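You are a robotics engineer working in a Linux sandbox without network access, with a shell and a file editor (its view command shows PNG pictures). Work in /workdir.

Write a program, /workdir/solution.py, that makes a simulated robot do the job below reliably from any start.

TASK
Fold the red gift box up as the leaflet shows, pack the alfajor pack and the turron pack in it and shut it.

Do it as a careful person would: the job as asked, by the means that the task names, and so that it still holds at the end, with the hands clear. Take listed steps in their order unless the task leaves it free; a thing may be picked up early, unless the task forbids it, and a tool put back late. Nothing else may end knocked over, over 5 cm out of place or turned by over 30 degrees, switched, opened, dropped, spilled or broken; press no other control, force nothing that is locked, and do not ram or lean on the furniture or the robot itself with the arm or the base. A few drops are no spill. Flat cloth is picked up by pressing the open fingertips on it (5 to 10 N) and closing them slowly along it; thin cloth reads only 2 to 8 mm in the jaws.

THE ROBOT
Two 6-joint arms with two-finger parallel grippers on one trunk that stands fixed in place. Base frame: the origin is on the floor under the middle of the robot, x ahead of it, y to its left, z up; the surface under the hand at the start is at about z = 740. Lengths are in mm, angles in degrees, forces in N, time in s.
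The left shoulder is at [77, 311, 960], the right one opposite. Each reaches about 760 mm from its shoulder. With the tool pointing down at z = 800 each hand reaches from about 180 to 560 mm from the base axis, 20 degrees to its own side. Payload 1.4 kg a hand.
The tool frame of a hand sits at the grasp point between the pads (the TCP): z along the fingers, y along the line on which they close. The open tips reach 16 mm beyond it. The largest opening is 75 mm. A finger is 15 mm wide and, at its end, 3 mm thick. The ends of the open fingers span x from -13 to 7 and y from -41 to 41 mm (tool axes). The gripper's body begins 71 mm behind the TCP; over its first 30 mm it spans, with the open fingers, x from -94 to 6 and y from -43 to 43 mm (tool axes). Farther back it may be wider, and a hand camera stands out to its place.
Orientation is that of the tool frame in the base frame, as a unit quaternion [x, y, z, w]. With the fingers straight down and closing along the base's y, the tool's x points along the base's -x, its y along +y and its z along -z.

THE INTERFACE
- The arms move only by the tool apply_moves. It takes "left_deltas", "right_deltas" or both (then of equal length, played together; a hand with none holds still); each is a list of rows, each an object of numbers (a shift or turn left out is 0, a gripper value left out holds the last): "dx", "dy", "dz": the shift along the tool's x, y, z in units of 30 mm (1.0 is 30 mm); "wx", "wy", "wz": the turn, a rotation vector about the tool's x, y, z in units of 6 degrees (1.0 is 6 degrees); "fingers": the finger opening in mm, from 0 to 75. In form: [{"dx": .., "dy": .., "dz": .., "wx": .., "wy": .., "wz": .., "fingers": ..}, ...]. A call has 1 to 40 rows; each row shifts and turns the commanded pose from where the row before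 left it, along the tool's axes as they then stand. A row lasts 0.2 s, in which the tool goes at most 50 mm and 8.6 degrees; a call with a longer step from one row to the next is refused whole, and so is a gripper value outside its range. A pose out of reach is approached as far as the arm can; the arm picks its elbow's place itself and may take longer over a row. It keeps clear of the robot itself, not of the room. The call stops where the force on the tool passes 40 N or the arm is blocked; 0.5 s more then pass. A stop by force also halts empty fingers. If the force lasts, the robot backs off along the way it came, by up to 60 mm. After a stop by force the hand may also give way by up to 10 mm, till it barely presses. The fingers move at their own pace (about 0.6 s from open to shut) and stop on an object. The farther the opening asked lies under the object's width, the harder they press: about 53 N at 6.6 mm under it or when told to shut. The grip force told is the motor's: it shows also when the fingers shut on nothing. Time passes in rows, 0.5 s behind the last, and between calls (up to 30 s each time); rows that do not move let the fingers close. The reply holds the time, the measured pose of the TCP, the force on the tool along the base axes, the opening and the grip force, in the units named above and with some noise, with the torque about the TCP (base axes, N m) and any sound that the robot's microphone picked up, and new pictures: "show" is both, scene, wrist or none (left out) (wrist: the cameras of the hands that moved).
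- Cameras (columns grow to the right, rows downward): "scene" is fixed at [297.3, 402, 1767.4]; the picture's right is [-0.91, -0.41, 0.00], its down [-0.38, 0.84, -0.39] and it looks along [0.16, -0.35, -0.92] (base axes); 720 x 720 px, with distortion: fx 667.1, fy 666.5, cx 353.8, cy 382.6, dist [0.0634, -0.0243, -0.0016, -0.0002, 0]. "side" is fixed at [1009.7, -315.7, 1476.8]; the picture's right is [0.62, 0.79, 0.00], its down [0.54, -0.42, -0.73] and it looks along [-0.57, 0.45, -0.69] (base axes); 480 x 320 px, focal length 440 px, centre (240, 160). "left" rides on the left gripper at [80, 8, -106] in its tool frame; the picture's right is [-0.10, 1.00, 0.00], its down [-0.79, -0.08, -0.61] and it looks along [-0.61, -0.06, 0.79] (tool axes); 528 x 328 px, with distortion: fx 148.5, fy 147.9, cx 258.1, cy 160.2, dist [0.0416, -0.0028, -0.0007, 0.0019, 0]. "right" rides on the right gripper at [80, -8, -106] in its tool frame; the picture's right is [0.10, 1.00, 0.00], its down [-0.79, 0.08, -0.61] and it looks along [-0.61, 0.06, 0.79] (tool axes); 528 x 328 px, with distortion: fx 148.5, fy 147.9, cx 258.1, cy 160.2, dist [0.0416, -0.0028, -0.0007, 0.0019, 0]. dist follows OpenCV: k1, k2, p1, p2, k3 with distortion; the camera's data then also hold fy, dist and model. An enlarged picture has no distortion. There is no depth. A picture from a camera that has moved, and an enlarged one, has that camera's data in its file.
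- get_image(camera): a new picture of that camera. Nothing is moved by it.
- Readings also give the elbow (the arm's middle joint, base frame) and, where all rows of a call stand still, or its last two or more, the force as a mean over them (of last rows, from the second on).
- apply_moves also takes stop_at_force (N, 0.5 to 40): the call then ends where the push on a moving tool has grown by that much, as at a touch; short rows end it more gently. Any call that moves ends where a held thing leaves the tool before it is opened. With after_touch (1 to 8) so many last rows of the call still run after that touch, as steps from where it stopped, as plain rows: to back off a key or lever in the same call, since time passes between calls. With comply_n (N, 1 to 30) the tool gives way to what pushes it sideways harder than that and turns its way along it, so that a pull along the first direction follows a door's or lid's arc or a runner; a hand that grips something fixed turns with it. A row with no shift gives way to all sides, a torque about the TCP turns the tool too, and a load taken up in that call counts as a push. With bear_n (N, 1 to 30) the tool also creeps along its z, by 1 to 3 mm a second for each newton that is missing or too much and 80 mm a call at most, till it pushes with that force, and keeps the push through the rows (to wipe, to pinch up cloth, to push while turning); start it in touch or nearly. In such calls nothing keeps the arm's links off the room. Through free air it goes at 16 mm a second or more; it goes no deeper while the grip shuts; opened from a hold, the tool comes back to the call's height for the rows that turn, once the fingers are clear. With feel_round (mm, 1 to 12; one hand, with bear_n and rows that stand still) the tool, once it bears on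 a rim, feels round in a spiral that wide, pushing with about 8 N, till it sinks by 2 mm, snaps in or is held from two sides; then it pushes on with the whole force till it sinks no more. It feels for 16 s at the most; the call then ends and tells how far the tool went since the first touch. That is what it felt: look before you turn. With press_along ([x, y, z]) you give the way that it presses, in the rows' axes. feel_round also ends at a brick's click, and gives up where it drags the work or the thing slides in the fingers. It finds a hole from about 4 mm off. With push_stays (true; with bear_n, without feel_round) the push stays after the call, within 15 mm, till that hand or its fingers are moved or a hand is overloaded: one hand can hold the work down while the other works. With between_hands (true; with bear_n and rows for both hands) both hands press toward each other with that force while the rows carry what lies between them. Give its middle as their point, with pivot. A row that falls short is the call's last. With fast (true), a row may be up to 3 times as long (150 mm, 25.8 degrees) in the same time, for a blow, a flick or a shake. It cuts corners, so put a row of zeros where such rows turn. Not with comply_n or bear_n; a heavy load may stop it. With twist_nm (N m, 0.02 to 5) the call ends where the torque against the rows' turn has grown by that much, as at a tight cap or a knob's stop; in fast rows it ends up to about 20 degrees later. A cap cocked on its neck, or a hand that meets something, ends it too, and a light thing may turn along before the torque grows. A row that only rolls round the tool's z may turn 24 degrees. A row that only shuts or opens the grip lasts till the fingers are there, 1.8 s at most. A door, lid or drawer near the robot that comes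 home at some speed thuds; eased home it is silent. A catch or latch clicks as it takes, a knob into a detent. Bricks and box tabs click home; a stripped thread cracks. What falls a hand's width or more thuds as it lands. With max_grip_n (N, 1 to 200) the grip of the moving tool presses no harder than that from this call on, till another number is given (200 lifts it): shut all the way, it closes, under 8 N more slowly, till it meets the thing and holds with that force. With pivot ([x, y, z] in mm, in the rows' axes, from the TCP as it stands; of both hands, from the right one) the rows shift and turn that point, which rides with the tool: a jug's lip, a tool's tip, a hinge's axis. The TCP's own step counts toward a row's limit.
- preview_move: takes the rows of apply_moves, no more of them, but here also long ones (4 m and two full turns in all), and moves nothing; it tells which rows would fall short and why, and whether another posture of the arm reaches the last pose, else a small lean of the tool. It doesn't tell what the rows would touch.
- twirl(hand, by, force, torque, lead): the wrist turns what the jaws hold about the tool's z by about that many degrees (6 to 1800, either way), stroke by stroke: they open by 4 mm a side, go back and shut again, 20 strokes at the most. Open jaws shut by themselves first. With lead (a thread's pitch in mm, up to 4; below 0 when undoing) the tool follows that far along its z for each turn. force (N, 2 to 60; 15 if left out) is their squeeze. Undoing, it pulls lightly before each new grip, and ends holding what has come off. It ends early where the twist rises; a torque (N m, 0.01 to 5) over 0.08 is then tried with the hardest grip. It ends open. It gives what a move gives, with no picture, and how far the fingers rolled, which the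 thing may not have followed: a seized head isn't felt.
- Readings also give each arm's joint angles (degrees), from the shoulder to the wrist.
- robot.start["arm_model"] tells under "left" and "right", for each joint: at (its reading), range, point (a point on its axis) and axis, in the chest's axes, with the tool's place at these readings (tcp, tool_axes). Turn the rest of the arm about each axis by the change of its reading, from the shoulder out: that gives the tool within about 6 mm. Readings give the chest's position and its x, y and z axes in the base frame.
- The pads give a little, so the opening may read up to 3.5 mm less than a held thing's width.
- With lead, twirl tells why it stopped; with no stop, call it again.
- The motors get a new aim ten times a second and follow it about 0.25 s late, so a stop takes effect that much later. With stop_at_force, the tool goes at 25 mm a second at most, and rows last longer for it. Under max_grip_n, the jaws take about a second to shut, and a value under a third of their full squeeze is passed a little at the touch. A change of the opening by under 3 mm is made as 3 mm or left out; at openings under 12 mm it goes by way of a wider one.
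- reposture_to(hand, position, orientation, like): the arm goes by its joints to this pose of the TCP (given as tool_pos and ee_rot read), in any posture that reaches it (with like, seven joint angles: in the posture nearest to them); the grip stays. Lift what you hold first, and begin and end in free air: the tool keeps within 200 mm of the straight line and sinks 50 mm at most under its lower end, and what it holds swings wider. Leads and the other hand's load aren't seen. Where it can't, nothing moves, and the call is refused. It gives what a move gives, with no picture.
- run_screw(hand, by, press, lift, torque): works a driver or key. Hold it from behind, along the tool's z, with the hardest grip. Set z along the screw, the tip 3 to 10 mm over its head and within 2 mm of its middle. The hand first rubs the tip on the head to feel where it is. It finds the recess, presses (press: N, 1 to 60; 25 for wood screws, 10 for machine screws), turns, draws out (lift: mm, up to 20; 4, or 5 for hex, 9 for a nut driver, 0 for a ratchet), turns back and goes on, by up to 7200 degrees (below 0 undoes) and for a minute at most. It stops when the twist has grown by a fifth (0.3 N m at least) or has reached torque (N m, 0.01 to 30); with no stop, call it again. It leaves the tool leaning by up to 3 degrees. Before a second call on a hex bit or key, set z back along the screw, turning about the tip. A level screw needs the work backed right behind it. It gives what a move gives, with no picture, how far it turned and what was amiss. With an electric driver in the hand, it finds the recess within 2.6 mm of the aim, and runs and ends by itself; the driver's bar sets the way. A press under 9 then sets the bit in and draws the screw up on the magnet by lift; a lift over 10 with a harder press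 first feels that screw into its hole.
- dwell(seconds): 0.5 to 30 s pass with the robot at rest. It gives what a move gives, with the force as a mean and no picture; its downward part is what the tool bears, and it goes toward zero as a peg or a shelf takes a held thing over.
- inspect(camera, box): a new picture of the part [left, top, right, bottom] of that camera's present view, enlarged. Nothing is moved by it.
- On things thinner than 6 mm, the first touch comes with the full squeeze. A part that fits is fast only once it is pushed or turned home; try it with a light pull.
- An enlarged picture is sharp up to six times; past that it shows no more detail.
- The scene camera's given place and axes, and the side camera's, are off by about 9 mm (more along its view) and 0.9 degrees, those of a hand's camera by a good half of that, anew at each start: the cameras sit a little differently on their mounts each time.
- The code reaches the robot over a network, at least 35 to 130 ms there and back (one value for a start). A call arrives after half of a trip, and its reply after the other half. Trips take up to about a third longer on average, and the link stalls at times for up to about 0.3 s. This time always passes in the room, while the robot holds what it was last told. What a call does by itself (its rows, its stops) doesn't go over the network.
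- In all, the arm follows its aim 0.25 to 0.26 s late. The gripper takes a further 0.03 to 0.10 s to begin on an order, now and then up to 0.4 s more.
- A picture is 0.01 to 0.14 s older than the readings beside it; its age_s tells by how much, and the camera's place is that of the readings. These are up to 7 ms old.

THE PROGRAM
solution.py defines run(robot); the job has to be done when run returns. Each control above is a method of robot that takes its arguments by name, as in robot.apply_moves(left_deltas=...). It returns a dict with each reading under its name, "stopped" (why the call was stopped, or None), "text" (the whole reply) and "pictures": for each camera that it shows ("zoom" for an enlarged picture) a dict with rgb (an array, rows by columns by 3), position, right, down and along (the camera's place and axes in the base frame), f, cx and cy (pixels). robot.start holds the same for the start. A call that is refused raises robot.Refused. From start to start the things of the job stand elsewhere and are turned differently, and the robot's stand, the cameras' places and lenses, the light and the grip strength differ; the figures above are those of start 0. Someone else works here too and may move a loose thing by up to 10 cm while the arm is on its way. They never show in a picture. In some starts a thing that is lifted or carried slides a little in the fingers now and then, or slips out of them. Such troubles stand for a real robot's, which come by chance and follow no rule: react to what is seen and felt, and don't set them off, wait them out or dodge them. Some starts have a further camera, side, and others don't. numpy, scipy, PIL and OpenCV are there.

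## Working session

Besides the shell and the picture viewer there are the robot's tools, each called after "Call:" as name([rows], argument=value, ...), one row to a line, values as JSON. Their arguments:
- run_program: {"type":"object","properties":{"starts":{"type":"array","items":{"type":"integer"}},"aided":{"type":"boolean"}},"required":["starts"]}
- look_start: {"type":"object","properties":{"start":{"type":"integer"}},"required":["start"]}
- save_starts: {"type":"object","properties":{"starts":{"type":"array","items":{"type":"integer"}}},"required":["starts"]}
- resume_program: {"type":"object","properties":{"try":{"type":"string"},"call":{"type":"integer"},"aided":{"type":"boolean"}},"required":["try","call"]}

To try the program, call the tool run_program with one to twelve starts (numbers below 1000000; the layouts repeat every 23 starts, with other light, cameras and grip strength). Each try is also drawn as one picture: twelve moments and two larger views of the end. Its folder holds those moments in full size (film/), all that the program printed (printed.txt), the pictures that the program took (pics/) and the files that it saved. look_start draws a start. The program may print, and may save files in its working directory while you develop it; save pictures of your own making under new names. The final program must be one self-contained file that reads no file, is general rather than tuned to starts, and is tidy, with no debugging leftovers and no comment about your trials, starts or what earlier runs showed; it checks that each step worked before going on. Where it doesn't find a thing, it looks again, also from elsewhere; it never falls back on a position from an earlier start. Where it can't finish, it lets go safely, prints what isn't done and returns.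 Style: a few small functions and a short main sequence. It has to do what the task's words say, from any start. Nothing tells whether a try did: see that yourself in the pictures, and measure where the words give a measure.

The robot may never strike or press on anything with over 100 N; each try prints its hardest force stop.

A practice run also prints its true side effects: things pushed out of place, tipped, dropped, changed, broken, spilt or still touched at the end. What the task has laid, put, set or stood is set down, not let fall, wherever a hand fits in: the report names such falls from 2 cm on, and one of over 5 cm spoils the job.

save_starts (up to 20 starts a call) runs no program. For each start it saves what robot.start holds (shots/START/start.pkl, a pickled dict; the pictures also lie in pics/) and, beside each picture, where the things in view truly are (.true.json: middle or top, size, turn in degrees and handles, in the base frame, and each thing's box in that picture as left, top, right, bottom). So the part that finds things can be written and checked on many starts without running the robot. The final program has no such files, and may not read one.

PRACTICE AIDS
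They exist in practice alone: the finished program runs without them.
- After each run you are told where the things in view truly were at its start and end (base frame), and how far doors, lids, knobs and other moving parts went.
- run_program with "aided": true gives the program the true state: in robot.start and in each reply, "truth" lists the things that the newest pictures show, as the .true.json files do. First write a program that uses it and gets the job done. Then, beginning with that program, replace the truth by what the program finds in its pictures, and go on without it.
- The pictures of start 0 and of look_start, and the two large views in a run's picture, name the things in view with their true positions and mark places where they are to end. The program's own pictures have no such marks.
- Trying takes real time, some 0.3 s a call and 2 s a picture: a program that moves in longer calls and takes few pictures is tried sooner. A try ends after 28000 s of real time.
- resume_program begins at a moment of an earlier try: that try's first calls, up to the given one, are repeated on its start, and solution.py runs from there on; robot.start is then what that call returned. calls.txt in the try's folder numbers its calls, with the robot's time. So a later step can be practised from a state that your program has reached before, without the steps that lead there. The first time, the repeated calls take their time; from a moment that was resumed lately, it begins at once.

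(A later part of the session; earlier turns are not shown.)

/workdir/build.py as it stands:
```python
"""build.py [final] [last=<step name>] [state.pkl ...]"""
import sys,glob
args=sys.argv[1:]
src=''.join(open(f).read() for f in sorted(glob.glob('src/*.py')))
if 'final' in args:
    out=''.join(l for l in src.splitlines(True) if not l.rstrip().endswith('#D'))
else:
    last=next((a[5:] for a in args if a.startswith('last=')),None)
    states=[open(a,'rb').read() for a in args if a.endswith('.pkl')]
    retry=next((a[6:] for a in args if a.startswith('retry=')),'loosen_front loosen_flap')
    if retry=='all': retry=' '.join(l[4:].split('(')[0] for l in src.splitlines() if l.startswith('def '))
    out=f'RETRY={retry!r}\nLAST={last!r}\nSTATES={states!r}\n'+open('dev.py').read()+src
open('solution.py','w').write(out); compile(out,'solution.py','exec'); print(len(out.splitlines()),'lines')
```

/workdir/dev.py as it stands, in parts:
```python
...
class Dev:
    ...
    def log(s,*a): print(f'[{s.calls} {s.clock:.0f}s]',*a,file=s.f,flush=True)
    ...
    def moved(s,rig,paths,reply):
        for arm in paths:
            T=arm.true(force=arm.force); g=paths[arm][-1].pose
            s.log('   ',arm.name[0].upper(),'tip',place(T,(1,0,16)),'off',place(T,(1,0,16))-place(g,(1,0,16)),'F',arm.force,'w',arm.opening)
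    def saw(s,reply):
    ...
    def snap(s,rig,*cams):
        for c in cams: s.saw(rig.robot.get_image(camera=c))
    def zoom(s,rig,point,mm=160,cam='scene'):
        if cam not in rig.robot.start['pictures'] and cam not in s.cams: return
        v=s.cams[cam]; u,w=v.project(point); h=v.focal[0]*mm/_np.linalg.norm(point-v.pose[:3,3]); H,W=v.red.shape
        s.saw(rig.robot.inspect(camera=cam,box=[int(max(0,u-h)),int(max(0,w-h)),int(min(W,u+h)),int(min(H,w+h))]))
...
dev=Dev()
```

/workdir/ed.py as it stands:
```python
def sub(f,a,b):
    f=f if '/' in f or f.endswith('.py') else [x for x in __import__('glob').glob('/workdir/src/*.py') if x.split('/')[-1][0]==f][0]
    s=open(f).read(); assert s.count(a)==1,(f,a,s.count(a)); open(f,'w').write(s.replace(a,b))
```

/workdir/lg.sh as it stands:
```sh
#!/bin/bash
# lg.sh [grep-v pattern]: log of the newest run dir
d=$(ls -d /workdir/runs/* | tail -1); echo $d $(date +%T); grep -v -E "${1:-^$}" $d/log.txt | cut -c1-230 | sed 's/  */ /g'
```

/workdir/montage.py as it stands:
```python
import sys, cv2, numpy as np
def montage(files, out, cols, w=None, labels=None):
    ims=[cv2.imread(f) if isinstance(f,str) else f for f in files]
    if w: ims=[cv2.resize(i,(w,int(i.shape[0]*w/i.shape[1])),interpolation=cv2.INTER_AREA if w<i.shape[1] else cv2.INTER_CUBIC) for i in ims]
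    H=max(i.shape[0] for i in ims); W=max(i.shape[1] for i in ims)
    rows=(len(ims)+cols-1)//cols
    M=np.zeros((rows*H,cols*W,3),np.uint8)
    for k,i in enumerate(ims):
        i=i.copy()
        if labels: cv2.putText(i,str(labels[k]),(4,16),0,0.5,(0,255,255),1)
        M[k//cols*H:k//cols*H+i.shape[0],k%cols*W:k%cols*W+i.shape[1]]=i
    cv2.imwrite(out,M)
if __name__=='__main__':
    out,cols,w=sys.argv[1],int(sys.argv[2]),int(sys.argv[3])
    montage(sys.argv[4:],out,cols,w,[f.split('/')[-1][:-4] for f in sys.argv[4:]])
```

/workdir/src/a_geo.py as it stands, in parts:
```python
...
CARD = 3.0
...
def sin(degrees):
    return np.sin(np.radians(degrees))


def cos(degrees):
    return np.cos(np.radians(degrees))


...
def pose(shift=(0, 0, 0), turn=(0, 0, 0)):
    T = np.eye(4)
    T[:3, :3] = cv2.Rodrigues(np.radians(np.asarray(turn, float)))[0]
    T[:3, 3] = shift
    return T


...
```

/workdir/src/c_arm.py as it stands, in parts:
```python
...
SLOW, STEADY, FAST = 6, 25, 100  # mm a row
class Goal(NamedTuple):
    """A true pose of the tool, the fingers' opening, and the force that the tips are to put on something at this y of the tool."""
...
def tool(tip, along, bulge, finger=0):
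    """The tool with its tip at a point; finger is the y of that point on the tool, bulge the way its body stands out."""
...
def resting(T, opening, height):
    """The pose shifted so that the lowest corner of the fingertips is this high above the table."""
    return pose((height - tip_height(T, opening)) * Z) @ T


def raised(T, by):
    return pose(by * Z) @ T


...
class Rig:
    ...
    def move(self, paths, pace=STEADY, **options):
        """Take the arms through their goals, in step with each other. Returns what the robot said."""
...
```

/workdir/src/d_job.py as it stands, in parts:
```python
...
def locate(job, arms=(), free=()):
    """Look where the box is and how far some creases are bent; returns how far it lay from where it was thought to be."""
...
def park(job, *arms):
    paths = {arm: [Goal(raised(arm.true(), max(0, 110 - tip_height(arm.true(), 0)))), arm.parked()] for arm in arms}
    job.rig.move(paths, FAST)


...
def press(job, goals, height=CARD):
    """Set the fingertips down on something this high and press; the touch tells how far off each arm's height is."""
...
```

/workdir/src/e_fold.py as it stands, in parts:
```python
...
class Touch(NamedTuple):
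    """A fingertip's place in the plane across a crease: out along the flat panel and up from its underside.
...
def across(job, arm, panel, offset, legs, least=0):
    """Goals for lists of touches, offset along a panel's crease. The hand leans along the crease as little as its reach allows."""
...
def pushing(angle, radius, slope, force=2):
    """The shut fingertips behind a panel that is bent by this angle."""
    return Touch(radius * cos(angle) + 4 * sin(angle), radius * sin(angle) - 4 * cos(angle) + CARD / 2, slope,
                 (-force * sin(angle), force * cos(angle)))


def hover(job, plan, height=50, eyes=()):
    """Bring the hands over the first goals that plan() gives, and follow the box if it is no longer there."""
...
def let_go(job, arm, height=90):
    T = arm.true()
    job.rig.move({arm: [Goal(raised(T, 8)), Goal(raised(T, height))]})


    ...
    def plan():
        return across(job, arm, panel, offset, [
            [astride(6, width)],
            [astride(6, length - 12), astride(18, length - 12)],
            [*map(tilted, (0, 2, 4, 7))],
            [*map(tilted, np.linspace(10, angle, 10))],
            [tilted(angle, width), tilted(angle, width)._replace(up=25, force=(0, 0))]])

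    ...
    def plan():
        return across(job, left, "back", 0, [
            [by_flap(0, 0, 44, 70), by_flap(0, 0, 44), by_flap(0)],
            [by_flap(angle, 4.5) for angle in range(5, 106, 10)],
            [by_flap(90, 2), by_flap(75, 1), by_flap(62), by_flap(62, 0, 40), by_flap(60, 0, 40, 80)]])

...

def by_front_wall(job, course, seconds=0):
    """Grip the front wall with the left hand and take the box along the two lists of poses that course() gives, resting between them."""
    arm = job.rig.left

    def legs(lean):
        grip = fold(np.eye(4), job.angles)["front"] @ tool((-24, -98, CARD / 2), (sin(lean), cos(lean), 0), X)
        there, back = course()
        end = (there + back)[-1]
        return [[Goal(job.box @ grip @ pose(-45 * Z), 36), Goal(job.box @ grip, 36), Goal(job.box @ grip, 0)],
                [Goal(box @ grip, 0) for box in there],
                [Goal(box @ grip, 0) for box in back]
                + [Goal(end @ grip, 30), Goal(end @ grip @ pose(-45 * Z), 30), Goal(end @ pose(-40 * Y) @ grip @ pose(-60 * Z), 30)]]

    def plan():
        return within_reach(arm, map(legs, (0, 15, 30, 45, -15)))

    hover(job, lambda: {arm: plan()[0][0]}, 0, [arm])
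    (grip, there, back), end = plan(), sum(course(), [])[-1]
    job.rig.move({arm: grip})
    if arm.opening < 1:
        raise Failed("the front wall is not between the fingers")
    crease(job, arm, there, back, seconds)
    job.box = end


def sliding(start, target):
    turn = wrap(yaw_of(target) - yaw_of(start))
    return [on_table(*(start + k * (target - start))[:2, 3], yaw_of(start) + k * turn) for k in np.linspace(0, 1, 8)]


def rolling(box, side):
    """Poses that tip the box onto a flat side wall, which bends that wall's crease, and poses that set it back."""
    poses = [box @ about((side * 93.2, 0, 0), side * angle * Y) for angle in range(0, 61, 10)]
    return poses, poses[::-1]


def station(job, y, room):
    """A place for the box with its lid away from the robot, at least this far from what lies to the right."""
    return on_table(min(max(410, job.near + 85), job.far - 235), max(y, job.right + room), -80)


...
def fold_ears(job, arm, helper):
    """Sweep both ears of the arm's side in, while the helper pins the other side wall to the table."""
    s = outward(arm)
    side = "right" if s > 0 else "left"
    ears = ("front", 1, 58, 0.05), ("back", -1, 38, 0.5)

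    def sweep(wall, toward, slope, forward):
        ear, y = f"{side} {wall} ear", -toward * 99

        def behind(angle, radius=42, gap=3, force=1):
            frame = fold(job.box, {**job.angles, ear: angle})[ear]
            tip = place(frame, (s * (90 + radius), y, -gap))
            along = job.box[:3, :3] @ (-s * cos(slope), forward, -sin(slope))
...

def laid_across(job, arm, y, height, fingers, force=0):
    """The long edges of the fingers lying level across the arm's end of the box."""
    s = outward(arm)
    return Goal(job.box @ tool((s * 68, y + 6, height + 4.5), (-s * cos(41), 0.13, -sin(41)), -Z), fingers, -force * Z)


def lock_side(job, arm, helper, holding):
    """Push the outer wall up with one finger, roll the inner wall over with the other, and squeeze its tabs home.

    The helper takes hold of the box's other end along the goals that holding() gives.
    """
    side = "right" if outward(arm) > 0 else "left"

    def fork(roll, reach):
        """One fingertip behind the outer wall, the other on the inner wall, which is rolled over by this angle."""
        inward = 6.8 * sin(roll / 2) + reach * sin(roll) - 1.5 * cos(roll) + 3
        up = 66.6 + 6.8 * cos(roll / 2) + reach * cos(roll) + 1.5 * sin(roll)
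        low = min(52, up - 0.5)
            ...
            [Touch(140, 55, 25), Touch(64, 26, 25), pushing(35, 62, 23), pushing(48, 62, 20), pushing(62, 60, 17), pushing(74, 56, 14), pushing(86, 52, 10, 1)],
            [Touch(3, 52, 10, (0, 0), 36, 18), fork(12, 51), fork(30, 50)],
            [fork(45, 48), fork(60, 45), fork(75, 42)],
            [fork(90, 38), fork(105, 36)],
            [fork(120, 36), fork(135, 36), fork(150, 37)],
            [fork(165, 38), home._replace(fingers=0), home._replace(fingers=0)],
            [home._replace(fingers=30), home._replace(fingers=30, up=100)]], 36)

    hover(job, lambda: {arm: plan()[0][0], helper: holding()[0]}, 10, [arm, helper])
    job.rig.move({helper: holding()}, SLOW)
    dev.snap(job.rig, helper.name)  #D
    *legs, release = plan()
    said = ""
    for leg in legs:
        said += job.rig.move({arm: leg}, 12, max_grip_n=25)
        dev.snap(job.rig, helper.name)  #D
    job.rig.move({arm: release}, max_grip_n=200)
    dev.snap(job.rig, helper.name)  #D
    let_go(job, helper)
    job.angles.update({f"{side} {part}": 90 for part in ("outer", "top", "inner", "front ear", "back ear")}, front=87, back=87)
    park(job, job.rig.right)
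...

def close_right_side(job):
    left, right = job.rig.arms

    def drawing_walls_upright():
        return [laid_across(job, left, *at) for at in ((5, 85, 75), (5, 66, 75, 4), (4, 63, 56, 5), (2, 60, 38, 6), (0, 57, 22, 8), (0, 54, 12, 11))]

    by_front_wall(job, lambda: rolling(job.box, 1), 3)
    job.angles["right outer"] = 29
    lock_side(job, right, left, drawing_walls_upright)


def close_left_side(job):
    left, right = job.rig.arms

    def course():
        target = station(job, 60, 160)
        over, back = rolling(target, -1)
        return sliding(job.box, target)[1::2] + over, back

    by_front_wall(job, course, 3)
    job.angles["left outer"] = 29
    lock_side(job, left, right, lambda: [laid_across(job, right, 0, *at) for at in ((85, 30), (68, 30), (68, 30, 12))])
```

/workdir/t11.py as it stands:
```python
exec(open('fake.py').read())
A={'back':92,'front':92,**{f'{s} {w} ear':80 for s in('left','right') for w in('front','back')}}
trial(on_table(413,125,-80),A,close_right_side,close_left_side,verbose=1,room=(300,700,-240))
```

```bash
cd /workdir && python3 - <<'EOF'
from ed import sub
s=open('src/e_fold.py').read()
a=s.index('def laid_across'); b=s.index('def lock_side')
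s=s[:a]+s[b:]
a=s.index('def close_right_side')
s=s[:a]+'''def close_right_side(job):
    """The left hand lays its fingers' long edges on the other two ears and shuts them, which draws both walls upright."""
    def on_ears(y, height, fingers, force=0):
        return Goal(job.box @ tool((-68, y + 6, height + 4.5), (cos(41), 0.1, -sin(41)), -Z), fingers, -force * Z)

    def holding():
        draw = (5, 85, 75), (5, 66, 75, 4), (4, 63, 56, 5), (2, 60, 38, 6), (0, 57, 22, 8), (0, 54, 12, 11)
        return [on_ears(*at) for at in draw], [on_ears(-5, 70, 12), on_ears(-40, 130, 12)]

    by_front_wall(job, lambda: rolling(job.box, 1), 3)
    job.angles["right outer"] = 29
    lock_side(job, job.rig.right, job.rig.left, holding)


def close_left_side(job):
    """The right hand holds the box by the side that is done."""
    def course():
        target = station(job, 60, 160)
        over, back = rolling(target, -1)
        return sliding(job.box, target)[1::2] + over, back

    def on_wall(height, fingers, force=0):
        return Goal(job.box @ tool((89.8, -12, height), (0, sin(33), -cos(33)), Y), fingers, -force * Z)

    def holding():
        return [on_wall(80, 40), on_wall(44, 40), on_wall(44, 0, 5)], [on_wall(44, 36), on_wall(130, 36)]

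    by_front_wall(job, course, 3)
    job.angles["left outer"] = 29
    lock_side(job, job.rig.left, job.rig.right, holding)
'''
open('src/e_fold.py','w').write(s)
sub('e',"The helper takes hold of the box's other end along the goals that holding() gives.","holding() gives the goals along which the helper takes hold of the box's other end, and those along which it lets go.")
sub('e','''helper: holding()[0]}, 10, [arm, helper])
    job.rig.move({helper: holding()}, SLOW)''','''helper: holding()[0][0]}, 10, [arm, helper])
    take, leave = holding()
    job.rig.move({helper: take}, 8)''')
sub('e','''    dev.snap(job.rig, helper.name)  #D
    let_go(job, helper)
''','''    dev.snap(job.rig, helper.name)  #D
    job.rig.move({helper: leave})
''')
EOF
python3 t11.py | tail -12; python3 build.py last=close_right_side runs/028_start6/state_close_right_side.pkl
```

```text
    12 close_right_side/lock_side:r [ 17 350 250 324  99  25] r.RFear
    14 close_right_side/lock_side:l [ 17 317 251 333  99  30] l.LBear l.LFear
    17 close_left_side/by_front_wall:l [ 12 259 294 617  99 114] l.front
    18 close_left_side/by_front_wall/crease:l [ 12 259 267 561  99  54] l.front
    19 close_left_side/by_front_wall/crease:l [ 12 259 251 540  99  54] l.front
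    20 close_left_side/lock_side/hover:lr [ 15 278 206 502  99  53] l.Lwing
    21 close_left_side/lock_side:r [ 22 325 206 500  99  53] r.RFear r.Rinner r.Router r.Rtop
    22 close_left_side/lock_side:l [ 15 325 206 389  99  14] l.Linner
    23 close_left_side/lock_side:l [ 15 351 234 352  99  23] l.Linner l.Louter l.Ltop
    26 close_left_side/lock_side:l [ 36 313 217 172  76  80] l.LFear
    27 close_left_side/lock_side:l [ 39 315 216 178  83  71] l.LFear
[413. 125.] -240 room,wristx,gripx,wristgap,gripgap,bodyz [  0 259 184 172  76  14] at [ 3  1  5 26 26  7] t=75
1109 lines
```

Call:
resume_program(try="028_start6", call=169, aided=true)

```text
start 6: the program ran to its end; ended at 304 s after 31 calls; force stops 0; side effects: none; picture: runs/030_start6/film.png
truly, at the start (base frame, mm): red gift box middle [442.0, 113.0, 741.0], turned -122.0 degrees; alfajor pack middle [537.0, -306.0, 758.0], turned 93.0 degrees; red gift box inside top [445.0, 111.0, 743.0], turned -122.0 degrees; turron pack middle [447.0, -311.0, 758.0], turned 93.0 degrees; red gift box left front ear middle [427.0, 260.0, 741.0], turned to -0.0 degrees (shut 90.0, open 0.0); sweets board middle [492.0, -308.0, 744.0], turned 93.0 degrees; red gift box front wall middle [365.0, 161.0, 741.0], turned to 0.0 degrees (shut 90.0, open 0.0); red gift box left inner wall middle [546.0, 281.0, 741.0], turned to 0.0 degrees (shut 90.0, open 0.0); red gift box left wall top middle [528.0, 251.0, 741.0], turned to 0.0 degrees (shut 90.0, open 0.0); red gift box left outer wall middle [509.0, 220.0, 741.0], turned to -0.0 degrees (shut 90.0, open 0.0)
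truly, at the end (base frame, mm): red gift box middle [423.0, 132.0, 741.0], turned -77.0 degrees; alfajor pack middle [537.0, -306.0, 758.0], turned 93.0 degrees; red gift box inside top [427.0, 133.0, 743.0], turned -77.0 degrees; turron pack middle [447.0, -311.0, 758.0], turned 93.0 degrees; red gift box left front ear middle [360.0, 217.0, 778.0], turned to 75.3 degrees (shut 90.0, open 0.0); red gift box left lid wing middle [484.0, 255.0, 861.0], turned to 0.3 degrees (shut 90.0, open 0.0); red gift box left back ear middle [442.0, 237.0, 777.0], turned to 72.5 degrees (shut 90.0, open 0.0); red gift box front wall middle [357.0, 117.0, 772.0], turned to 74.0 degrees (shut 90.0, open 0.0); red gift box lid middle [507.0, 152.0, 861.0], turned to -0.6 degrees (shut 90.0, open 0.0); red gift box left outer wall middle [395.0, 255.0, 742.0], turned to 0.0 degrees (shut 90.0, open 0.0); red gift box left wall top middle [387.0, 290.0, 742.0], turned to -0.3 degrees (shut 90.0, open 0.0); red gift box back wall middle [488.0, 147.0, 773.0], turned to 77.4 degrees (shut 90.0, open 0.0); red gift box tuck flap middle [527.0, 156.0, 945.0], turned to -1.1 degrees (shut 90.0, open 0.0); red gift box left inner wall middle [380.0, 325.0, 742.0], turned to 0.5 degrees (shut 90.0, open 0.0); red gift box right front ear middle [402.0, 22.0, 778.0], turned to 59.7 degrees (shut 90.0, open 0.0); red gift box right back ear middle [486.0, 45.0, 777.0], turned to 68.4 degrees (shut 90.0, open 0.0)
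truly, parts that move: red gift box left front ear turns from 90 (shut) to 0 (open) degrees: -0 at the start, -0 to 75.4 on the way, 75.3 at the end; red gift box front wall turns from 90 (shut) to 0 (open) degrees: 0 at the start, 0 to 76.1 on the way, 74 at the end; red gift box left inner wall turns from 90 (shut) to 0 (open) degrees: 0 at the start, 0 to 0.5 on the way, 0.5 at the end; red gift box left wall top turns from 90 (shut) to 0 (open) degrees: 0 at the start, -0.4 to 0 on the way, -0.3 at the end; red gift box left outer wall turns from 90 (shut) to 0 (open) degrees: -0 at the start, -0 to 0.1 on the way, 0 at the end; red gift box left back ear turns from 90 (shut) to 0 (open) degrees: 72.3 at the start, 72.2 to 79.1 on the way, 72.5 at the end; red gift box left lid wing turns from 90 (shut) to 0 (open) degrees: 0.3 at the start, 0.3 to 0.3 on the way, 0.3 at the end; red gift box back wall turns from 90 (shut) to 0 (open) degrees: 64.4 at the start, 64.4 to 92.3 on the way, 77.4 at the end
```

```bash
cd /workdir && ./lg.sh | tail -n +3; ls runs/030_start6/pics | grep png | tr '\n' ' '
```

```text
[171 263s] L tip [332.4 168.7 810.9] off [-0. 1.6 -0.2] F [-0.4 0.3 0.7] w 36.0
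[172 263s] truth ([420.0, 137.0, 742.0], -78.0, 0) back=64 front=74 LBe=72 LFe=75 RBe=71 RFe=75
[172 263s] scene fit [414.5 124.7] -79.7 [216, 215] {'back': 62, 'front': 76}
[173 263s] truth ([420.0, 137.0, 742.0], -78.0, 0) back=64 front=74 LBe=72 LFe=75 RBe=71 RFe=75
[173 263s] hand fit [412.7 123. ] -79.4 117 {'back': 63, 'front': 74}
[174 266s] L tip [337.3 136.3 779.6] off [-2.3 2.6 0.6] F [-0.7 0.2 -0.2] w 2.7
[175 269s] L tip [354.9 42.2 861.8] off [-1.7 -0.8 0.8] F [-1.5 2. 1.6] w 2.4
[176 269s] truth ([429.0, 89.0, 823.0], -75.0, 59) back=65 front=72 LBe=72 LFe=75 RBe=73 RFe=76 Router=58
[178 277s] L tip [280.9 165.7 820.9] off [-0. -0.3 1.2] F [1.5 0.1 0.5] w 29.6
[179 280s] R tip [ 445.8 -106.2 803.8] off [-1.9 1.5 -1.9] F [ 0.1 -0.4 0.2] w 0.0
[179 280s] L tip [408.9 193.8 838.7] off [-2. 1.9 -0.8] F [-0.2 0.3 0. ] w 75.1
[180 280s] truth ([424.0, 133.0, 742.0], -77.0, 0) back=65 front=74 LBe=72 LFe=75 RFe=74 Router=28
[180 280s] scene fit [417.5 120.4] -79.1 [248, 217] {'back': 62, 'front': 79}
[181 280s] truth ([424.0, 133.0, 742.0], -77.0, 0) back=65 front=74 LBe=72 LFe=75 RFe=74 Router=28
[182 280s] truth ([424.0, 133.0, 742.0], -77.0, 0) back=65 front=74 LBe=72 LFe=75 RFe=74 Router=28
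[182 280s] hand fit [419. 122.] -78.8 242 {'back': 64, 'front': 73}
[183 284s] L tip [405.5 191.6 794.7] off [-6.1 1.7 -3.8] F [-3. 2.2 10.8] w 11.6
[184 284s] truth ([424.0, 133.0, 741.0], -77.0, 0) back=92 front=74 LBe=79 LFe=75
[185 289s] R tip [430.4 22.6 793.8] off [-0.3 1. 0.5] F [-0.2 -0.4 0.5] w 0.0
[186 289s] truth ([424.0, 133.0, 741.0], -77.0, 0) back=92 LBe=79 LFe=75 RBe=69 RFe=74
[187 291s] R tip [426.7 40.9 823.7] off [-0.3 0.8 -1.5] F [ 0.8 1. -1.4] w 73.1
[188 291s] truth ([423.0, 132.0, 741.0], -77.0, 0) back=92 front=76 LBe=79 LFe=75 RBe=68 RFe=74
[189 293s] R tip [425.4 50.7 810.4] off [ 0.2 1.4 -0.6] F [ 1.3 1.1 -0.8] w 57.1
[190 293s] truth ([423.0, 132.0, 741.0], -77.0, 0) back=92 front=74 LBe=79 LFe=75 RBe=68 RFe=74
[191 295s] R tip [424.1 47.9 800.8] off [-1.4 0.5 -0. ] F [-0.9 0.3 -0.2] w 46.6
[192 295s] truth ([423.0, 132.0, 741.0], -77.0, 0) back=92 front=74 LBe=79 LFe=75 RBe=68 RFe=74
[193 297s] R tip [426.6 41.2 780.3] off [-0.4 0.7 -0. ] F [-0.5 0. 0.6] w 30.6
[194 297s] truth ([423.0, 132.0, 741.0], -77.0, 0) back=92 front=74 LBe=79 LFe=75 RBe=68 RFe=71
[195 298s] R tip [427.8 30.6 769. ] off [-0.9 -1. -2.9] F [-1.5 -0.9 0.6] w 0.0
[196 298s] truth ([423.0, 132.0, 741.0], -77.0, 0) back=92 front=74 LBe=79 LFe=75 RBe=68 RFe=60
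[197 300s] R tip [427.4 32.1 839.7] off [-1.3 0.4 -4.1] F [-1.2 0.4 -0.5] w 29.9
[198 300s] truth ([423.0, 132.0, 741.0], -77.0, 0) back=92 front=74 LBe=79 LFe=75 RBe=68 RFe=60
[199 302s] L tip [372.3 181.6 873.7] off [-0.1 -0.5 -0.8] F [ 0.3 -0.1 -1.1] w 11.6
[200 304s] R tip [ 232.1 -477. 963.6] off [ 2.1 3. -1.4] F [ 0.7 -0.8 0.9] w 29.9
[201 304s] truth ([423.0, 132.0, 741.0], -77.0, 0) back=77 front=74 LBe=72 LFe=75 RBe=68 RFe=60
[201 304s] scene fit [416.4 118.7] -79.8 [100, 17] {}
[201 304s] no click
[201 304s] === state before end call 201
208_scene.png 209_left.png 212_zoom.png 217_scene.png 218_right.png 219_left.png 221_left.png 223_left.png 225_left.png 227_left.png 230_left.png 232_left.png 234_left.png 236_left.png 239_scene.png 
```

```bash
cd /workdir && python3 - <<'EOF'
from montage import montage
import cv2
P='runs/030_start6/pics/'
ims=[cv2.imread(P+f'{n}.png') for n in ('219_left','221_left','223_left','218_right')]+[cv2.imread(P+'217_scene.png')[300:630,100:630],cv2.imread(P+'239_scene.png')[300:630,100:630]]
montage(ims,'v/m.png',2,660)
EOF
```

```text
(no output)
```

View /workdir/v/m.png

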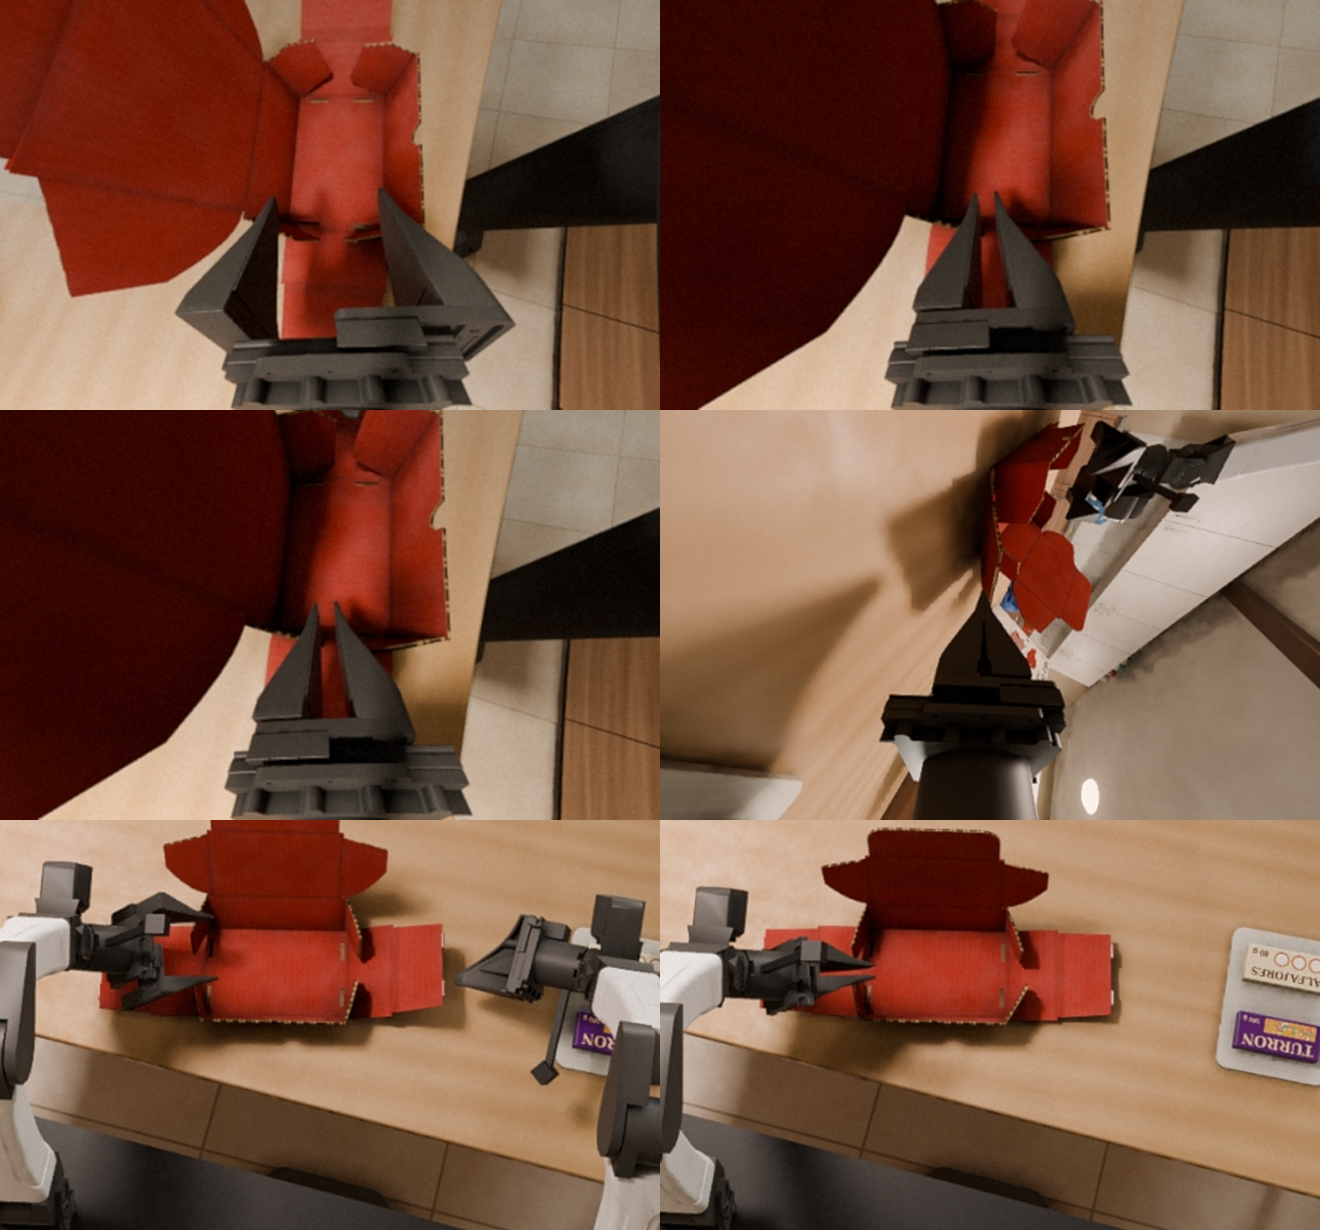

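```bash
cd /workdir
python3 - <<'EOF'
from ed import sub
sub('e','''            [Touch(140, 55, 25), Touch(64, 26, 25), pushing(35, 62, 23), pushing(48, 62, 20), pushing(62, 60, 17), pushing(74, 56, 14), pushing(86, 52, 10, 1)],
''','''            [Touch(148, 40, 34), Touch(135, 32, 33), Touch(105, 24, 28), Touch(75, 22, 24)],
            [Touch(62, 24, 24), pushing(35, 62, 23), pushing(48, 62, 20), pushing(62, 60, 17), pushing(74, 56, 14), pushing(86, 52, 10, 1)],
''')
sub('e','''    take, leave = holding()
    job.rig.move({helper: take}, 8)
    dev.snap(job.rig, helper.name)  #D
    *legs, release = plan()
''','''    (take, leave), (under, *legs, release) = holding(), plan()
    job.rig.move({arm: under})
    dev.zoom(job.rig, job.box[:3, 3], 260)  #D
    job.rig.move({helper: take}, 8)
    dev.snap(job.rig, helper.name)  #D
    dev.zoom(job.rig, job.box[:3, 3], 260)  #D
''')
sub('e','''    def on_ears(y, height, fingers, force=0):
        return Goal(job.box @ tool((-68, y + 6, height + 4.5), (cos(41), 0.1, -sin(41)), -Z), fingers, -force * Z)

    def holding():
        draw = (5, 85, 75), (5, 66, 75, 4), (4, 63, 56, 5), (2, 60, 38, 6), (0, 57, 22, 8), (0, 54, 12, 11)
        return [on_ears(*at) for at in draw], [on_ears(-5, 70, 12), on_ears(-40, 130, 12)]
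''','''    def on_ears(angle, force=0, lift=0):
        """The fingers on the ears, once neither wall stands at less than this angle."""
        back, front = (47 - 33 * sin(a) + 58 * cos(a) for a in np.maximum(angle, (job.angles["back"], job.angles["front"])))
        tip = -72 + force / 2, (back - front) / 2 + 4, 10 + lift + 54 * sin(angle) + 33 * cos(angle)
        return Goal(job.box @ tool(tip, (cos(41), 0.1, -sin(41)), -Z), min(75, back + front), -force * Z)

    def holding():
        least = min(job.angles["back"], job.angles["front"])
        draw = [on_ears(angle, 9) for angle in np.linspace(least, 98, 9)]
        return [on_ears(least, 0, 18), on_ears(least), *draw], [on_ears(98, 0, 20), on_ears(98, 0, 80)]
''')
sub('e',"        dev.snap(job.rig, helper.name)  #D\n    job.rig.move({arm: release}","        dev.zoom(job.rig, job.box[:3, 3], 200)  #D\n    job.rig.move({arm: release}")
EOF
python3 t11.py | head -12; python3 build.py last=close_right_side runs/028_start6/state_close_right_side.pkl
```

```text
    2 close_right_side/by_front_wall:l [ 12 259 290 770  99  55] l.front
    3 close_right_side/by_front_wall/crease:l [  0 259 295 484  99  55] l.front
    4 close_right_side/by_front_wall/crease:l [  0 259 250 484  99  55] l.front
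    6 close_right_side/lock_side:r [ 18 354 300 581  99   9] r.Rinner
    7 close_right_side/lock_side:l [ 16 351 300 574  99   9] l.LBear l.LFear
    8 close_right_side/lock_side:r [ 16 351 300 522  99   9] r.Rinner
    9 close_right_side/lock_side:r [ 16 351 300 488  99  23] r.Rinner r.Router r.Rtop
    12 close_right_side/lock_side:r [ 16 349 248 318  99  28] r.RFear
    13 close_right_side/lock_side:r [ 16 350 250 323  99  28] r.RFear
    15 close_right_side/lock_side:l [ 17 352 251 340  99  32] l.LBear l.LFear
    18 close_left_side/by_front_wall:l [ 12 259 294 617  99 114] l.front
    19 close_left_side/by_front_wall/crease:l [ 12 259 267 561  99  54] l.front
1116 lines
```

Call:
resume_program(try="028_start6", call=169, aided=true)

```text
start 6: the program ran to its end; ended at 305 s after 34 calls; force stops 0; side effects: none; picture: runs/031_start6/film.png
truly, at the start (base frame, mm): red gift box middle [442.0, 113.0, 741.0], turned -122.0 degrees; alfajor pack middle [537.0, -306.0, 758.0], turned 93.0 degrees; red gift box inside top [445.0, 111.0, 743.0], turned -122.0 degrees; turron pack middle [447.0, -311.0, 758.0], turned 93.0 degrees; red gift box left front ear middle [427.0, 260.0, 741.0], turned to -0.0 degrees (shut 90.0, open 0.0); sweets board middle [492.0, -308.0, 744.0], turned 93.0 degrees; red gift box front wall middle [365.0, 161.0, 741.0], turned to 0.0 degrees (shut 90.0, open 0.0); red gift box left inner wall middle [546.0, 281.0, 741.0], turned to 0.0 degrees (shut 90.0, open 0.0); red gift box left wall top middle [528.0, 251.0, 741.0], turned to 0.0 degrees (shut 90.0, open 0.0); red gift box left outer wall middle [509.0, 220.0, 741.0], turned to -0.0 degrees (shut 90.0, open 0.0)
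truly, at the end (base frame, mm): red gift box middle [410.0, 201.0, 741.0], turned -84.0 degrees; alfajor pack middle [537.0, -306.0, 758.0], turned 93.0 degrees; red gift box inside top [414.0, 201.0, 743.0], turned -84.0 degrees; turron pack middle [447.0, -311.0, 758.0], turned 93.0 degrees; red gift box lid middle [497.0, 210.0, 861.0], turned to -0.8 degrees (shut 90.0, open 0.0); red gift box tuck flap middle [518.0, 212.0, 944.0], turned to -1.1 degrees (shut 90.0, open 0.0); red gift box left lid wing middle [485.0, 316.0, 861.0], turned to 0.3 degrees (shut 90.0, open 0.0); red gift box front wall middle [346.0, 194.0, 773.0], turned to 78.9 degrees (shut 90.0, open 0.0); red gift box back wall middle [476.0, 208.0, 773.0], turned to 77.1 degrees (shut 90.0, open 0.0); red gift box left front ear middle [360.0, 292.0, 777.0], turned to 75.2 degrees (shut 90.0, open 0.0); red gift box left back ear middle [441.0, 303.0, 777.0], turned to 72.3 degrees (shut 90.0, open 0.0); red gift box right lid wing middle [509.0, 105.0, 861.0], turned to 0.2 degrees (shut 90.0, open 0.0); red gift box right front ear middle [381.0, 101.0, 777.0], turned to 76.9 degrees (shut 90.0, open 0.0); red gift box right back ear middle [462.0, 109.0, 778.0], turned to 75.4 degrees (shut 90.0, open 0.0); red gift box right outer wall middle [423.0, 86.0, 766.0], turned to 48.0 degrees (shut 90.0, open 0.0); red gift box left outer wall middle [397.0, 326.0, 743.0], turned to 2.8 degrees (shut 90.0, open 0.0)
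truly, parts that move: red gift box left front ear turns from 90 (shut) to 0 (open) degrees: -0 at the start, -0 to 120.5 on the way, 75.2 at the end; red gift box front wall turns from 90 (shut) to 0 (open) degrees: 0 at the start, 0 to 91.2 on the way, 78.9 at the end; red gift box left inner wall turns from 90 (shut) to 0 (open) degrees: 0 at the start, 0 to 0.4 on the way, 0.4 at the end; red gift box left wall top turns from 90 (shut) to 0 (open) degrees: 0 at the start, -0.4 to 0 on the way, -0.3 at the end; red gift box left outer wall turns from 90 (shut) to 0 (open) degrees: -0 at the start, -0 to 15.6 on the way, 2.8 at the end; red gift box left back ear turns from 90 (shut) to 0 (open) degrees: 72.3 at the start, 72.3 to 121.5 on the way, 72.3 at the end; red gift box left lid wing turns from 90 (shut) to 0 (open) degrees: 0.3 at the start, 0.3 to 0.3 on the way, 0.3 at the end; red gift box back wall turns from 90 (shut) to 0 (open) degrees: 64.4 at the start, 64.4 to 91.1 on the way, 77.1 at the end
```

```bash
cd /workdir && ./lg.sh | tail -n +17; ls runs/031_start6/pics | grep png | tr '\n' ' '
```

```text
[182 280s] truth ([422.0, 133.0, 741.0], -77.0, 0) back=65 front=74 LBe=72 LFe=75 Router=28
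[182 280s] hand fit [416.8 121.5] -78.8 208 {'back': 63, 'front': 73}
[183 283s] R tip [440.3 -45.6 760.8] off [-1.3 -0.5 -1.9] F [-1.5 0.1 0.2] w 0.0
[184 283s] truth ([422.0, 133.0, 741.0], -77.0, 0) back=65 front=74 LBe=72 LFe=75 RBe=70 RFe=74 Router=28
[185 287s] L tip [406.5 189.7 799.6] off [-1. 1.2 0.7] F [-2. 4.5 10.4] w 11.9
[186 287s] truth ([422.0, 133.0, 741.0], -77.0, 0) back=84 front=84 LBe=80 LFe=76 RBe=73 RFe=74 Router=28
[187 287s] truth ([422.0, 133.0, 741.0], -77.0, 0) back=84 front=84 LBe=80 LFe=76 RBe=73 RFe=74 Router=28
[188 290s] R tip [428.7 20.5 793.7] off [ 0.2 -0.6 0.4] F [ 0.4 -1.7 0.3] w 0.0
[189 290s] truth ([422.0, 133.0, 746.0], -77.0, 3) back=84 front=83 LBe=84 LFe=80 Louter=3 RBe=88 RFe=88 Router=80
[190 292s] R tip [425.5 38.2 824.8] off [ 0.6 -1.4 -0.4] F [-0.4 -3. 1. ] w 72.8
[191 292s] truth ([421.0, 136.0, 766.0], -77.0, 16) back=84 front=83 LBe=97 LFe=93 Louter=16 RBe=90 RFe=90 Router=90 Rtop=3
[192 295s] R tip [424.5 41. 805.7] off [ 1.4 -7.8 -5.3] F [ 1.2 -3. 0.1] w 57.1
[193 295s] truth ([409.0, 165.0, 749.0], -81.0, 4) back=90 front=90 LBe=120 LFe=118 Louter=4 RBe=90 RFe=90 Router=90
[194 296s] R tip [423.3 42.2 801.5] off [-0.1 -4.7 0.6] F [-1.4 -3. 2.7] w 45.9
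[195 296s] truth ([408.0, 169.0, 741.0], -81.0, 0) back=90 front=90 LBe=120 LFe=118 RBe=90 RFe=90 Rinner=2 Router=90 Rtop=3
[196 298s] R tip [426.3 38.9 780.4] off [ 1.5 -1.1 0.1] F [ 1.8 -1.1 1.3] w 29.2
[197 298s] truth ([409.0, 172.0, 741.0], -80.0, 0) back=91 front=91 LBe=121 LFe=120 RBe=90 RFe=90 Rinner=6 Router=90 Rtop=8
[198 300s] R tip [426.7 30.5 769.8] off [ 0.2 -0.6 -2.1] F [ 1.3 0.6 -0.3] w 1.0
[199 300s] truth ([409.0, 172.0, 741.0], -80.0, 0) back=91 front=91 LBe=121 LFe=120 Louter=3 RBe=89 RFe=89 Rinner=3 Router=85 Rtop=4
[200 301s] R tip [428. 30. 840.1] off [ 1.5 -1.1 -3.6] F [ 0.2 0.3 -0.8] w 29.9
[201 301s] truth ([409.0, 172.0, 741.0], -80.0, 0) back=91 front=91 LBe=122 LFe=120 RBe=89 RFe=89 Rinner=3 Router=83 Rtop=3
[202 303s] L tip [406.1 192.6 877. ] off [-0.6 -0.3 -1.9] F [ 0.3 -0.5 -0.4] w 12.9
[203 305s] R tip [ 232.8 -482.7 965.6] off [ 2.8 -2.7 0.6] F [ 0.4 -0.4 0.2] w 29.9
[204 305s] truth ([410.0, 201.0, 741.0], -84.0, 0) back=77 front=79 LBe=72 LFe=75 Louter=3 RBe=75 RFe=77 Router=48
[204 305s] scene fit [415.9 125.9] -84.1 [47, 33] {}
[204 305s] no click
[204 305s] === state before end call 204
208_scene.png 209_left.png 212_zoom.png 217_scene.png 218_right.png 219_left.png 221_zoom.png 223_left.png 224_zoom.png 226_zoom.png 228_zoom.png 230_zoom.png 233_zoom.png 235_zoom.png 237_zoom.png 239_left.png 242_scene.png 
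```

```bash
cd /workdir
python3 - <<'EOF'
s=open('src/e_fold.py').read()
a=s.index('def lock_side')
s=s[:a]+'''def side_legs(job, arm):
    """Goals to get under a side wall, to push it up and roll its inner wall over, to squeeze that home, and to let go."""
    def fork(roll, reach):
        """One fingertip behind the outer wall, the other on the inner wall, which is rolled over by this angle."""
        inward = 6.8 * sin(roll / 2) + reach * sin(roll) - 1.5 * cos(roll) + 3
        up = 66.6 + 6.8 * cos(roll / 2) + reach * cos(roll) + 1.5 * sin(roll)
        low = min(52, up - 0.5)
        span = np.hypot(inward, up - low)
        return Touch(3, low, np.degrees(np.arctan2(inward, up - low)), (0, 0), span, span / 2)

    home = fork(180, 38)
    return across(job, arm, side_of(arm) + " outer", -8, [
        [Touch(148, 40, 34), Touch(135, 32, 33), Touch(105, 24, 28), Touch(75, 22, 24)],
        [Touch(62, 24, 24), pushing(35, 62, 23), pushing(48, 62, 20), pushing(62, 60, 17), pushing(74, 56, 14), pushing(86, 52, 10, 1),
         Touch(3, 52, 10, (0, 0), 36, 18), *map(fork, range(15, 91, 15), (51, 50, 48, 45, 42, 39))],
        [*map(fork, range(105, 166, 15), (37, 36, 36, 37, 38)), home._replace(fingers=0), home._replace(fingers=0)],
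        [home._replace(fingers=30), home._replace(fingers=30, up=100)]], 36)


def set_side(job, arm, top, inner):
    side = side_of(arm)
    job.angles.update({f"{side} {part}": 90 for part in ("outer", "front ear", "back ear")}, **{side + " top": top, side + " inner": inner})


def squeeze_home(job, arm, home, release):
    said = job.rig.move({arm: home[:2]}, 8, max_grip_n=25)  #D
    dev.snap(job.rig, "left")  #D
    said = job.rig.move({arm: home[2:4]}, 8, max_grip_n=25)  #D
    dev.snap(job.rig, "left")  #D
    home = home[4:]  #D
    said = job.rig.move({arm: home}, 8, max_grip_n=25)
    dev.snap(job.rig, "left")  #D
    job.rig.move({arm: release}, max_grip_n=200)
    dev.snap(job.rig, "left")  #D
    set_side(job, arm, 90, 90)
    if "click" not in said:
        dev.log("no click")  #D


def draw_walls_upright(job):
    """The left hand lays its fingers' long edges on the two left ears and shuts them."""
    arm = job.rig.left

    def on_ears(angle, force=0, lift=0):
        """The fingers on the ears, once neither wall stands at less than this angle."""
        back, front = (52 - 38 * sin(a) + 55 * cos(a) for a in np.maximum(angle, (job.angles["back"], job.angles["front"])))
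        tip = -72 + force / 2, (back - front) / 2 + 4, 6 + lift + 53 * sin(angle) + 40 * cos(angle)
        return Goal(job.box @ tool(tip, (cos(41), 0.1, -sin(41)), -Z), np.clip(back + front, 0, 75), -force * Z)

    above = [Goal(job.box @ tool((-115, -20, 170), (cos(45), 0, -sin(45)), bulge), 0) for bulge in (Z, -Z)]
    job.rig.move({arm: above + [on_ears(70, 0, 25)]}, FAST)
    locate(job, [arm], ["back", "front"])
    least = min(job.angles["back"], job.angles["front"])
    job.rig.move({arm: [on_ears(least, 0, 20), on_ears(least), on_ears(least, 8)]}, 10)
    job.rig.move({arm: [on_ears(angle, 10) for angle in np.linspace(least, 104, 12)]})
    job.angles.update(front=88, back=88)
    dev.snap(job.rig, "left")  #D


def close_right_side(job):
    rig = job.rig
    left, right = rig.arms

    def holding(back=0):
        return Goal(resting(job.box @ tool((-20, 0, 0), (sin(36), 0, -cos(36)), X), 0, CARD) @ pose(-back * Z), 0, -14 * Z * (not back))

    by_front_wall(job, lambda: rolling(job.box, 1), 3)
    job.angles["right outer"] = 29
    hover(job, lambda: {right: side_legs(job, right)[0][0], left: holding(80)}, 10, [right])
    under, over, home, release = side_legs(job, right)
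    rig.move({right: under})
    press(job, {left: holding()})
    rig.move({right: over}, 12)
    dev.zoom(job.rig, job.box[:3, 3], 200)  #D
    set_side(job, right, 50, 35)
    rig.move({left: [Goal(raised(holding(back).pose, 6)) for back in (1, 90)]})
    draw_walls_upright(job)
    squeeze_home(job, right, home, release)
    let_go(job, left)
    park(job, right)
    locate(job, [left], ["back", "front"])


def close_left_side(job):
    """The right hand holds the box by the side that is done."""
    rig = job.rig
    left, right = rig.arms

    def course():
        target = station(job, 60, 160)
        over, back = rolling(target, -1)
        return sliding(job.box, target)[1::2] + over, back

    def on_wall(height, fingers, force=0):
        return Goal(job.box @ tool((89.8, -12, height), (0, sin(33), -cos(33)), Y), fingers, -force * Z)

    by_front_wall(job, course, 3)
    job.angles["left outer"] = 29
    hover(job, lambda: {left: side_legs(job, left)[0][0], right: on_wall(80, 40)}, 10, rig.arms)
    under, over, home, release = side_legs(job, left)
    rig.move({left: under, right: [on_wall(80, 40), on_wall(44, 40), on_wall(44, 0), on_wall(44, 0, 8)]})
    rig.move({left: over}, 12)
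    squeeze_home(job, left, home, release)
    rig.move({right: [on_wall(44, 36), on_wall(130, 36)]})
    park(job, *rig.arms)
    locate(job, [], ["back", "front"])
'''
open('src/e_fold.py','w').write(s)
from ed import sub
sub('e','''def by_front_wall''','''def side_of(arm):
    return arm.name


def by_front_wall''')
s=open('src/e_fold.py').read()
s=s.replace('''def side_of(arm):
    return arm.name


''','').replace('side_of(arm)','arm.name')
s=s.replace('''    side = "right" if s > 0 else "left"
    ears''','''    side = arm.name
    ears''')
open('src/e_fold.py','w').write(s)
EOF
sed -i "s/A={'back':92,'front':92/A={'back':77,'front':77/" t11.py; python3 t11.py; python3 build.py runs/028_start6/state_close_right_side.pkl
```

```text
    2 close_right_side/by_front_wall:l [ 12 259 253 768  99  50] l.front
    3 close_right_side/by_front_wall/crease:l [ 12 259 260 470  99  50] l.front
    4 close_right_side/by_front_wall/crease:l [ 12 233 210 470  99  50] l.front
    6 close_right_side:r [ 28 389 300 493  99   9] r.Rinner
    9 close_right_side:r [ 22 360 252 250  37   9] r.Rinner r.Router r.Rtop
    12 close_right_side/draw_walls_upright:l [ 17 351 252 381  99  36] l.LBear l.LFear
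    13 close_right_side/draw_walls_upright:l [ 16 351 252 380  99  16] l.LBear l.LFear
    14 close_right_side/squeeze_home:r [ 16 350 248 319  99  16] r.Rinner
    15 close_right_side/squeeze_home:r [ 16 349 249 318  99  16] r.Rinner r.Router r.Rtop
    16 close_right_side/squeeze_home:r [ 16 350 250 323  99  16] r.RFear r.Rinner r.Router r.Rtop
    17 close_right_side/squeeze_home:r [ 16 351 251 335  99  16] r.Rinner
    18 close_right_side/let_go:l [ 16 351 251 335  99  18] l.LFear
    21 close_left_side/by_front_wall:l [ 12 259 297 618  99 115] l.front
    22 close_left_side/by_front_wall/crease:l [ 12 259 269 561  99  54] l.front
    23 close_left_side/by_front_wall/crease:l [ 12 259 255 540  99  54] l.front
    24 close_left_side/hover:lr [ 15 278 195 482  99  50] l.Lwing
    25 close_left_side:lr [ 22 304 195 433  99   9] l.Linner r.RFear r.Rinner r.Router r.Rtop
    26 close_left_side:l [ 15 303 214 236  94   9] l.Linner l.Louter l.Ltop
    28 close_left_side/squeeze_home:l [ 42 318 218 173  78  80] l.LFear
    29 close_left_side/squeeze_home:l [ 39 315 216 179  84  71] l.LFear
[413. 125.] -240 room,wristx,gripx,wristgap,gripgap,bodyz [ 12 233 195 173  36   9] at [32  4 24 28 10  6] t=80
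1140 lines
```

Call:
resume_program(try="028_start6", call=169, aided=true)

```text
start 6: the program ran to its end; ended at 357 s after 64 calls; force stops 0; side effects: none; picture: runs/032_start6/film.png
truly, at the start (base frame, mm): red gift box middle [442.0, 113.0, 741.0], turned -122.0 degrees; alfajor pack middle [537.0, -306.0, 758.0], turned 93.0 degrees; red gift box inside top [445.0, 111.0, 743.0], turned -122.0 degrees; turron pack middle [447.0, -311.0, 758.0], turned 93.0 degrees; red gift box left front ear middle [427.0, 260.0, 741.0], turned to -0.0 degrees (shut 90.0, open 0.0); sweets board middle [492.0, -308.0, 744.0], turned 93.0 degrees; red gift box front wall middle [365.0, 161.0, 741.0], turned to 0.0 degrees (shut 90.0, open 0.0); red gift box left inner wall middle [546.0, 281.0, 741.0], turned to 0.0 degrees (shut 90.0, open 0.0); red gift box left wall top middle [528.0, 251.0, 741.0], turned to 0.0 degrees (shut 90.0, open 0.0); red gift box left outer wall middle [509.0, 220.0, 741.0], turned to -0.0 degrees (shut 90.0, open 0.0)
truly, at the end (base frame, mm): red gift box middle [407.0, 155.0, 741.0], turned -83.0 degrees; alfajor pack middle [537.0, -306.0, 758.0], turned 93.0 degrees; red gift box inside top [411.0, 156.0, 743.0], turned -83.0 degrees; turron pack middle [447.0, -311.0, 758.0], turned 93.0 degrees; red gift box left inner wall middle [384.0, 340.0, 788.0], turned to 0.6 degrees (shut 90.0, open 0.0); red gift box left wall top middle [388.0, 309.0, 772.0], turned to 0.4 degrees (shut 90.0, open 0.0); red gift box left front ear middle [349.0, 248.0, 779.0], turned to 68.3 degrees (shut 90.0, open 0.0); red gift box left outer wall middle [392.0, 277.0, 756.0], turned to 26.2 degrees (shut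 90.0, open 0.0); red gift box left lid wing middle [499.0, 274.0, 855.0], turned to 0.3 degrees (shut 90.0, open 0.0); sweets board middle [492.0, -308.0, 744.0], turned 93.0 degrees; red gift box left back ear middle [442.0, 259.0, 780.0], turned to 71.6 degrees (shut 90.0, open 0.0); red gift box front wall middle [338.0, 147.0, 772.0], turned to 71.4 degrees (shut 90.0, open 0.0); red gift box lid middle [512.0, 168.0, 854.0], turned to -0.8 degrees (shut 90.0, open 0.0)
truly, parts that move: red gift box left front ear turns from 90 (shut) to 0 (open) degrees: -0 at the start, -0 to 79.8 on the way, 68.3 at the end; red gift box front wall turns from 90 (shut) to 0 (open) degrees: 0 at the start, 0 to 84 on the way, 71.4 at the end; red gift box left inner wall turns from 90 (shut) to 0 (open) degrees: 0 at the start, 0 to 0.6 on the way, 0.6 at the end; red gift box left wall top turns from 90 (shut) to 0 (open) degrees: 0 at the start, -0.4 to 0.9 on the way, 0.4 at the end; red gift box left outer wall turns from 90 (shut) to 0 (open) degrees: -0 at the start, -0 to 59.4 on the way, 26.2 at the end; red gift box left back ear turns from 90 (shut) to 0 (open) degrees: 72.3 at the start, 71.6 to 92.3 on the way, 71.6 at the end; red gift box left lid wing turns from 90 (shut) to 0 (open) degrees: 0.3 at the start, 0.3 to 0.3 on the way, 0.3 at the end; red gift box back wall turns from 90 (shut) to 0 (open) degrees: 64.4 at the start, 64 to 91.4 on the way, 68.6 at the end
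```

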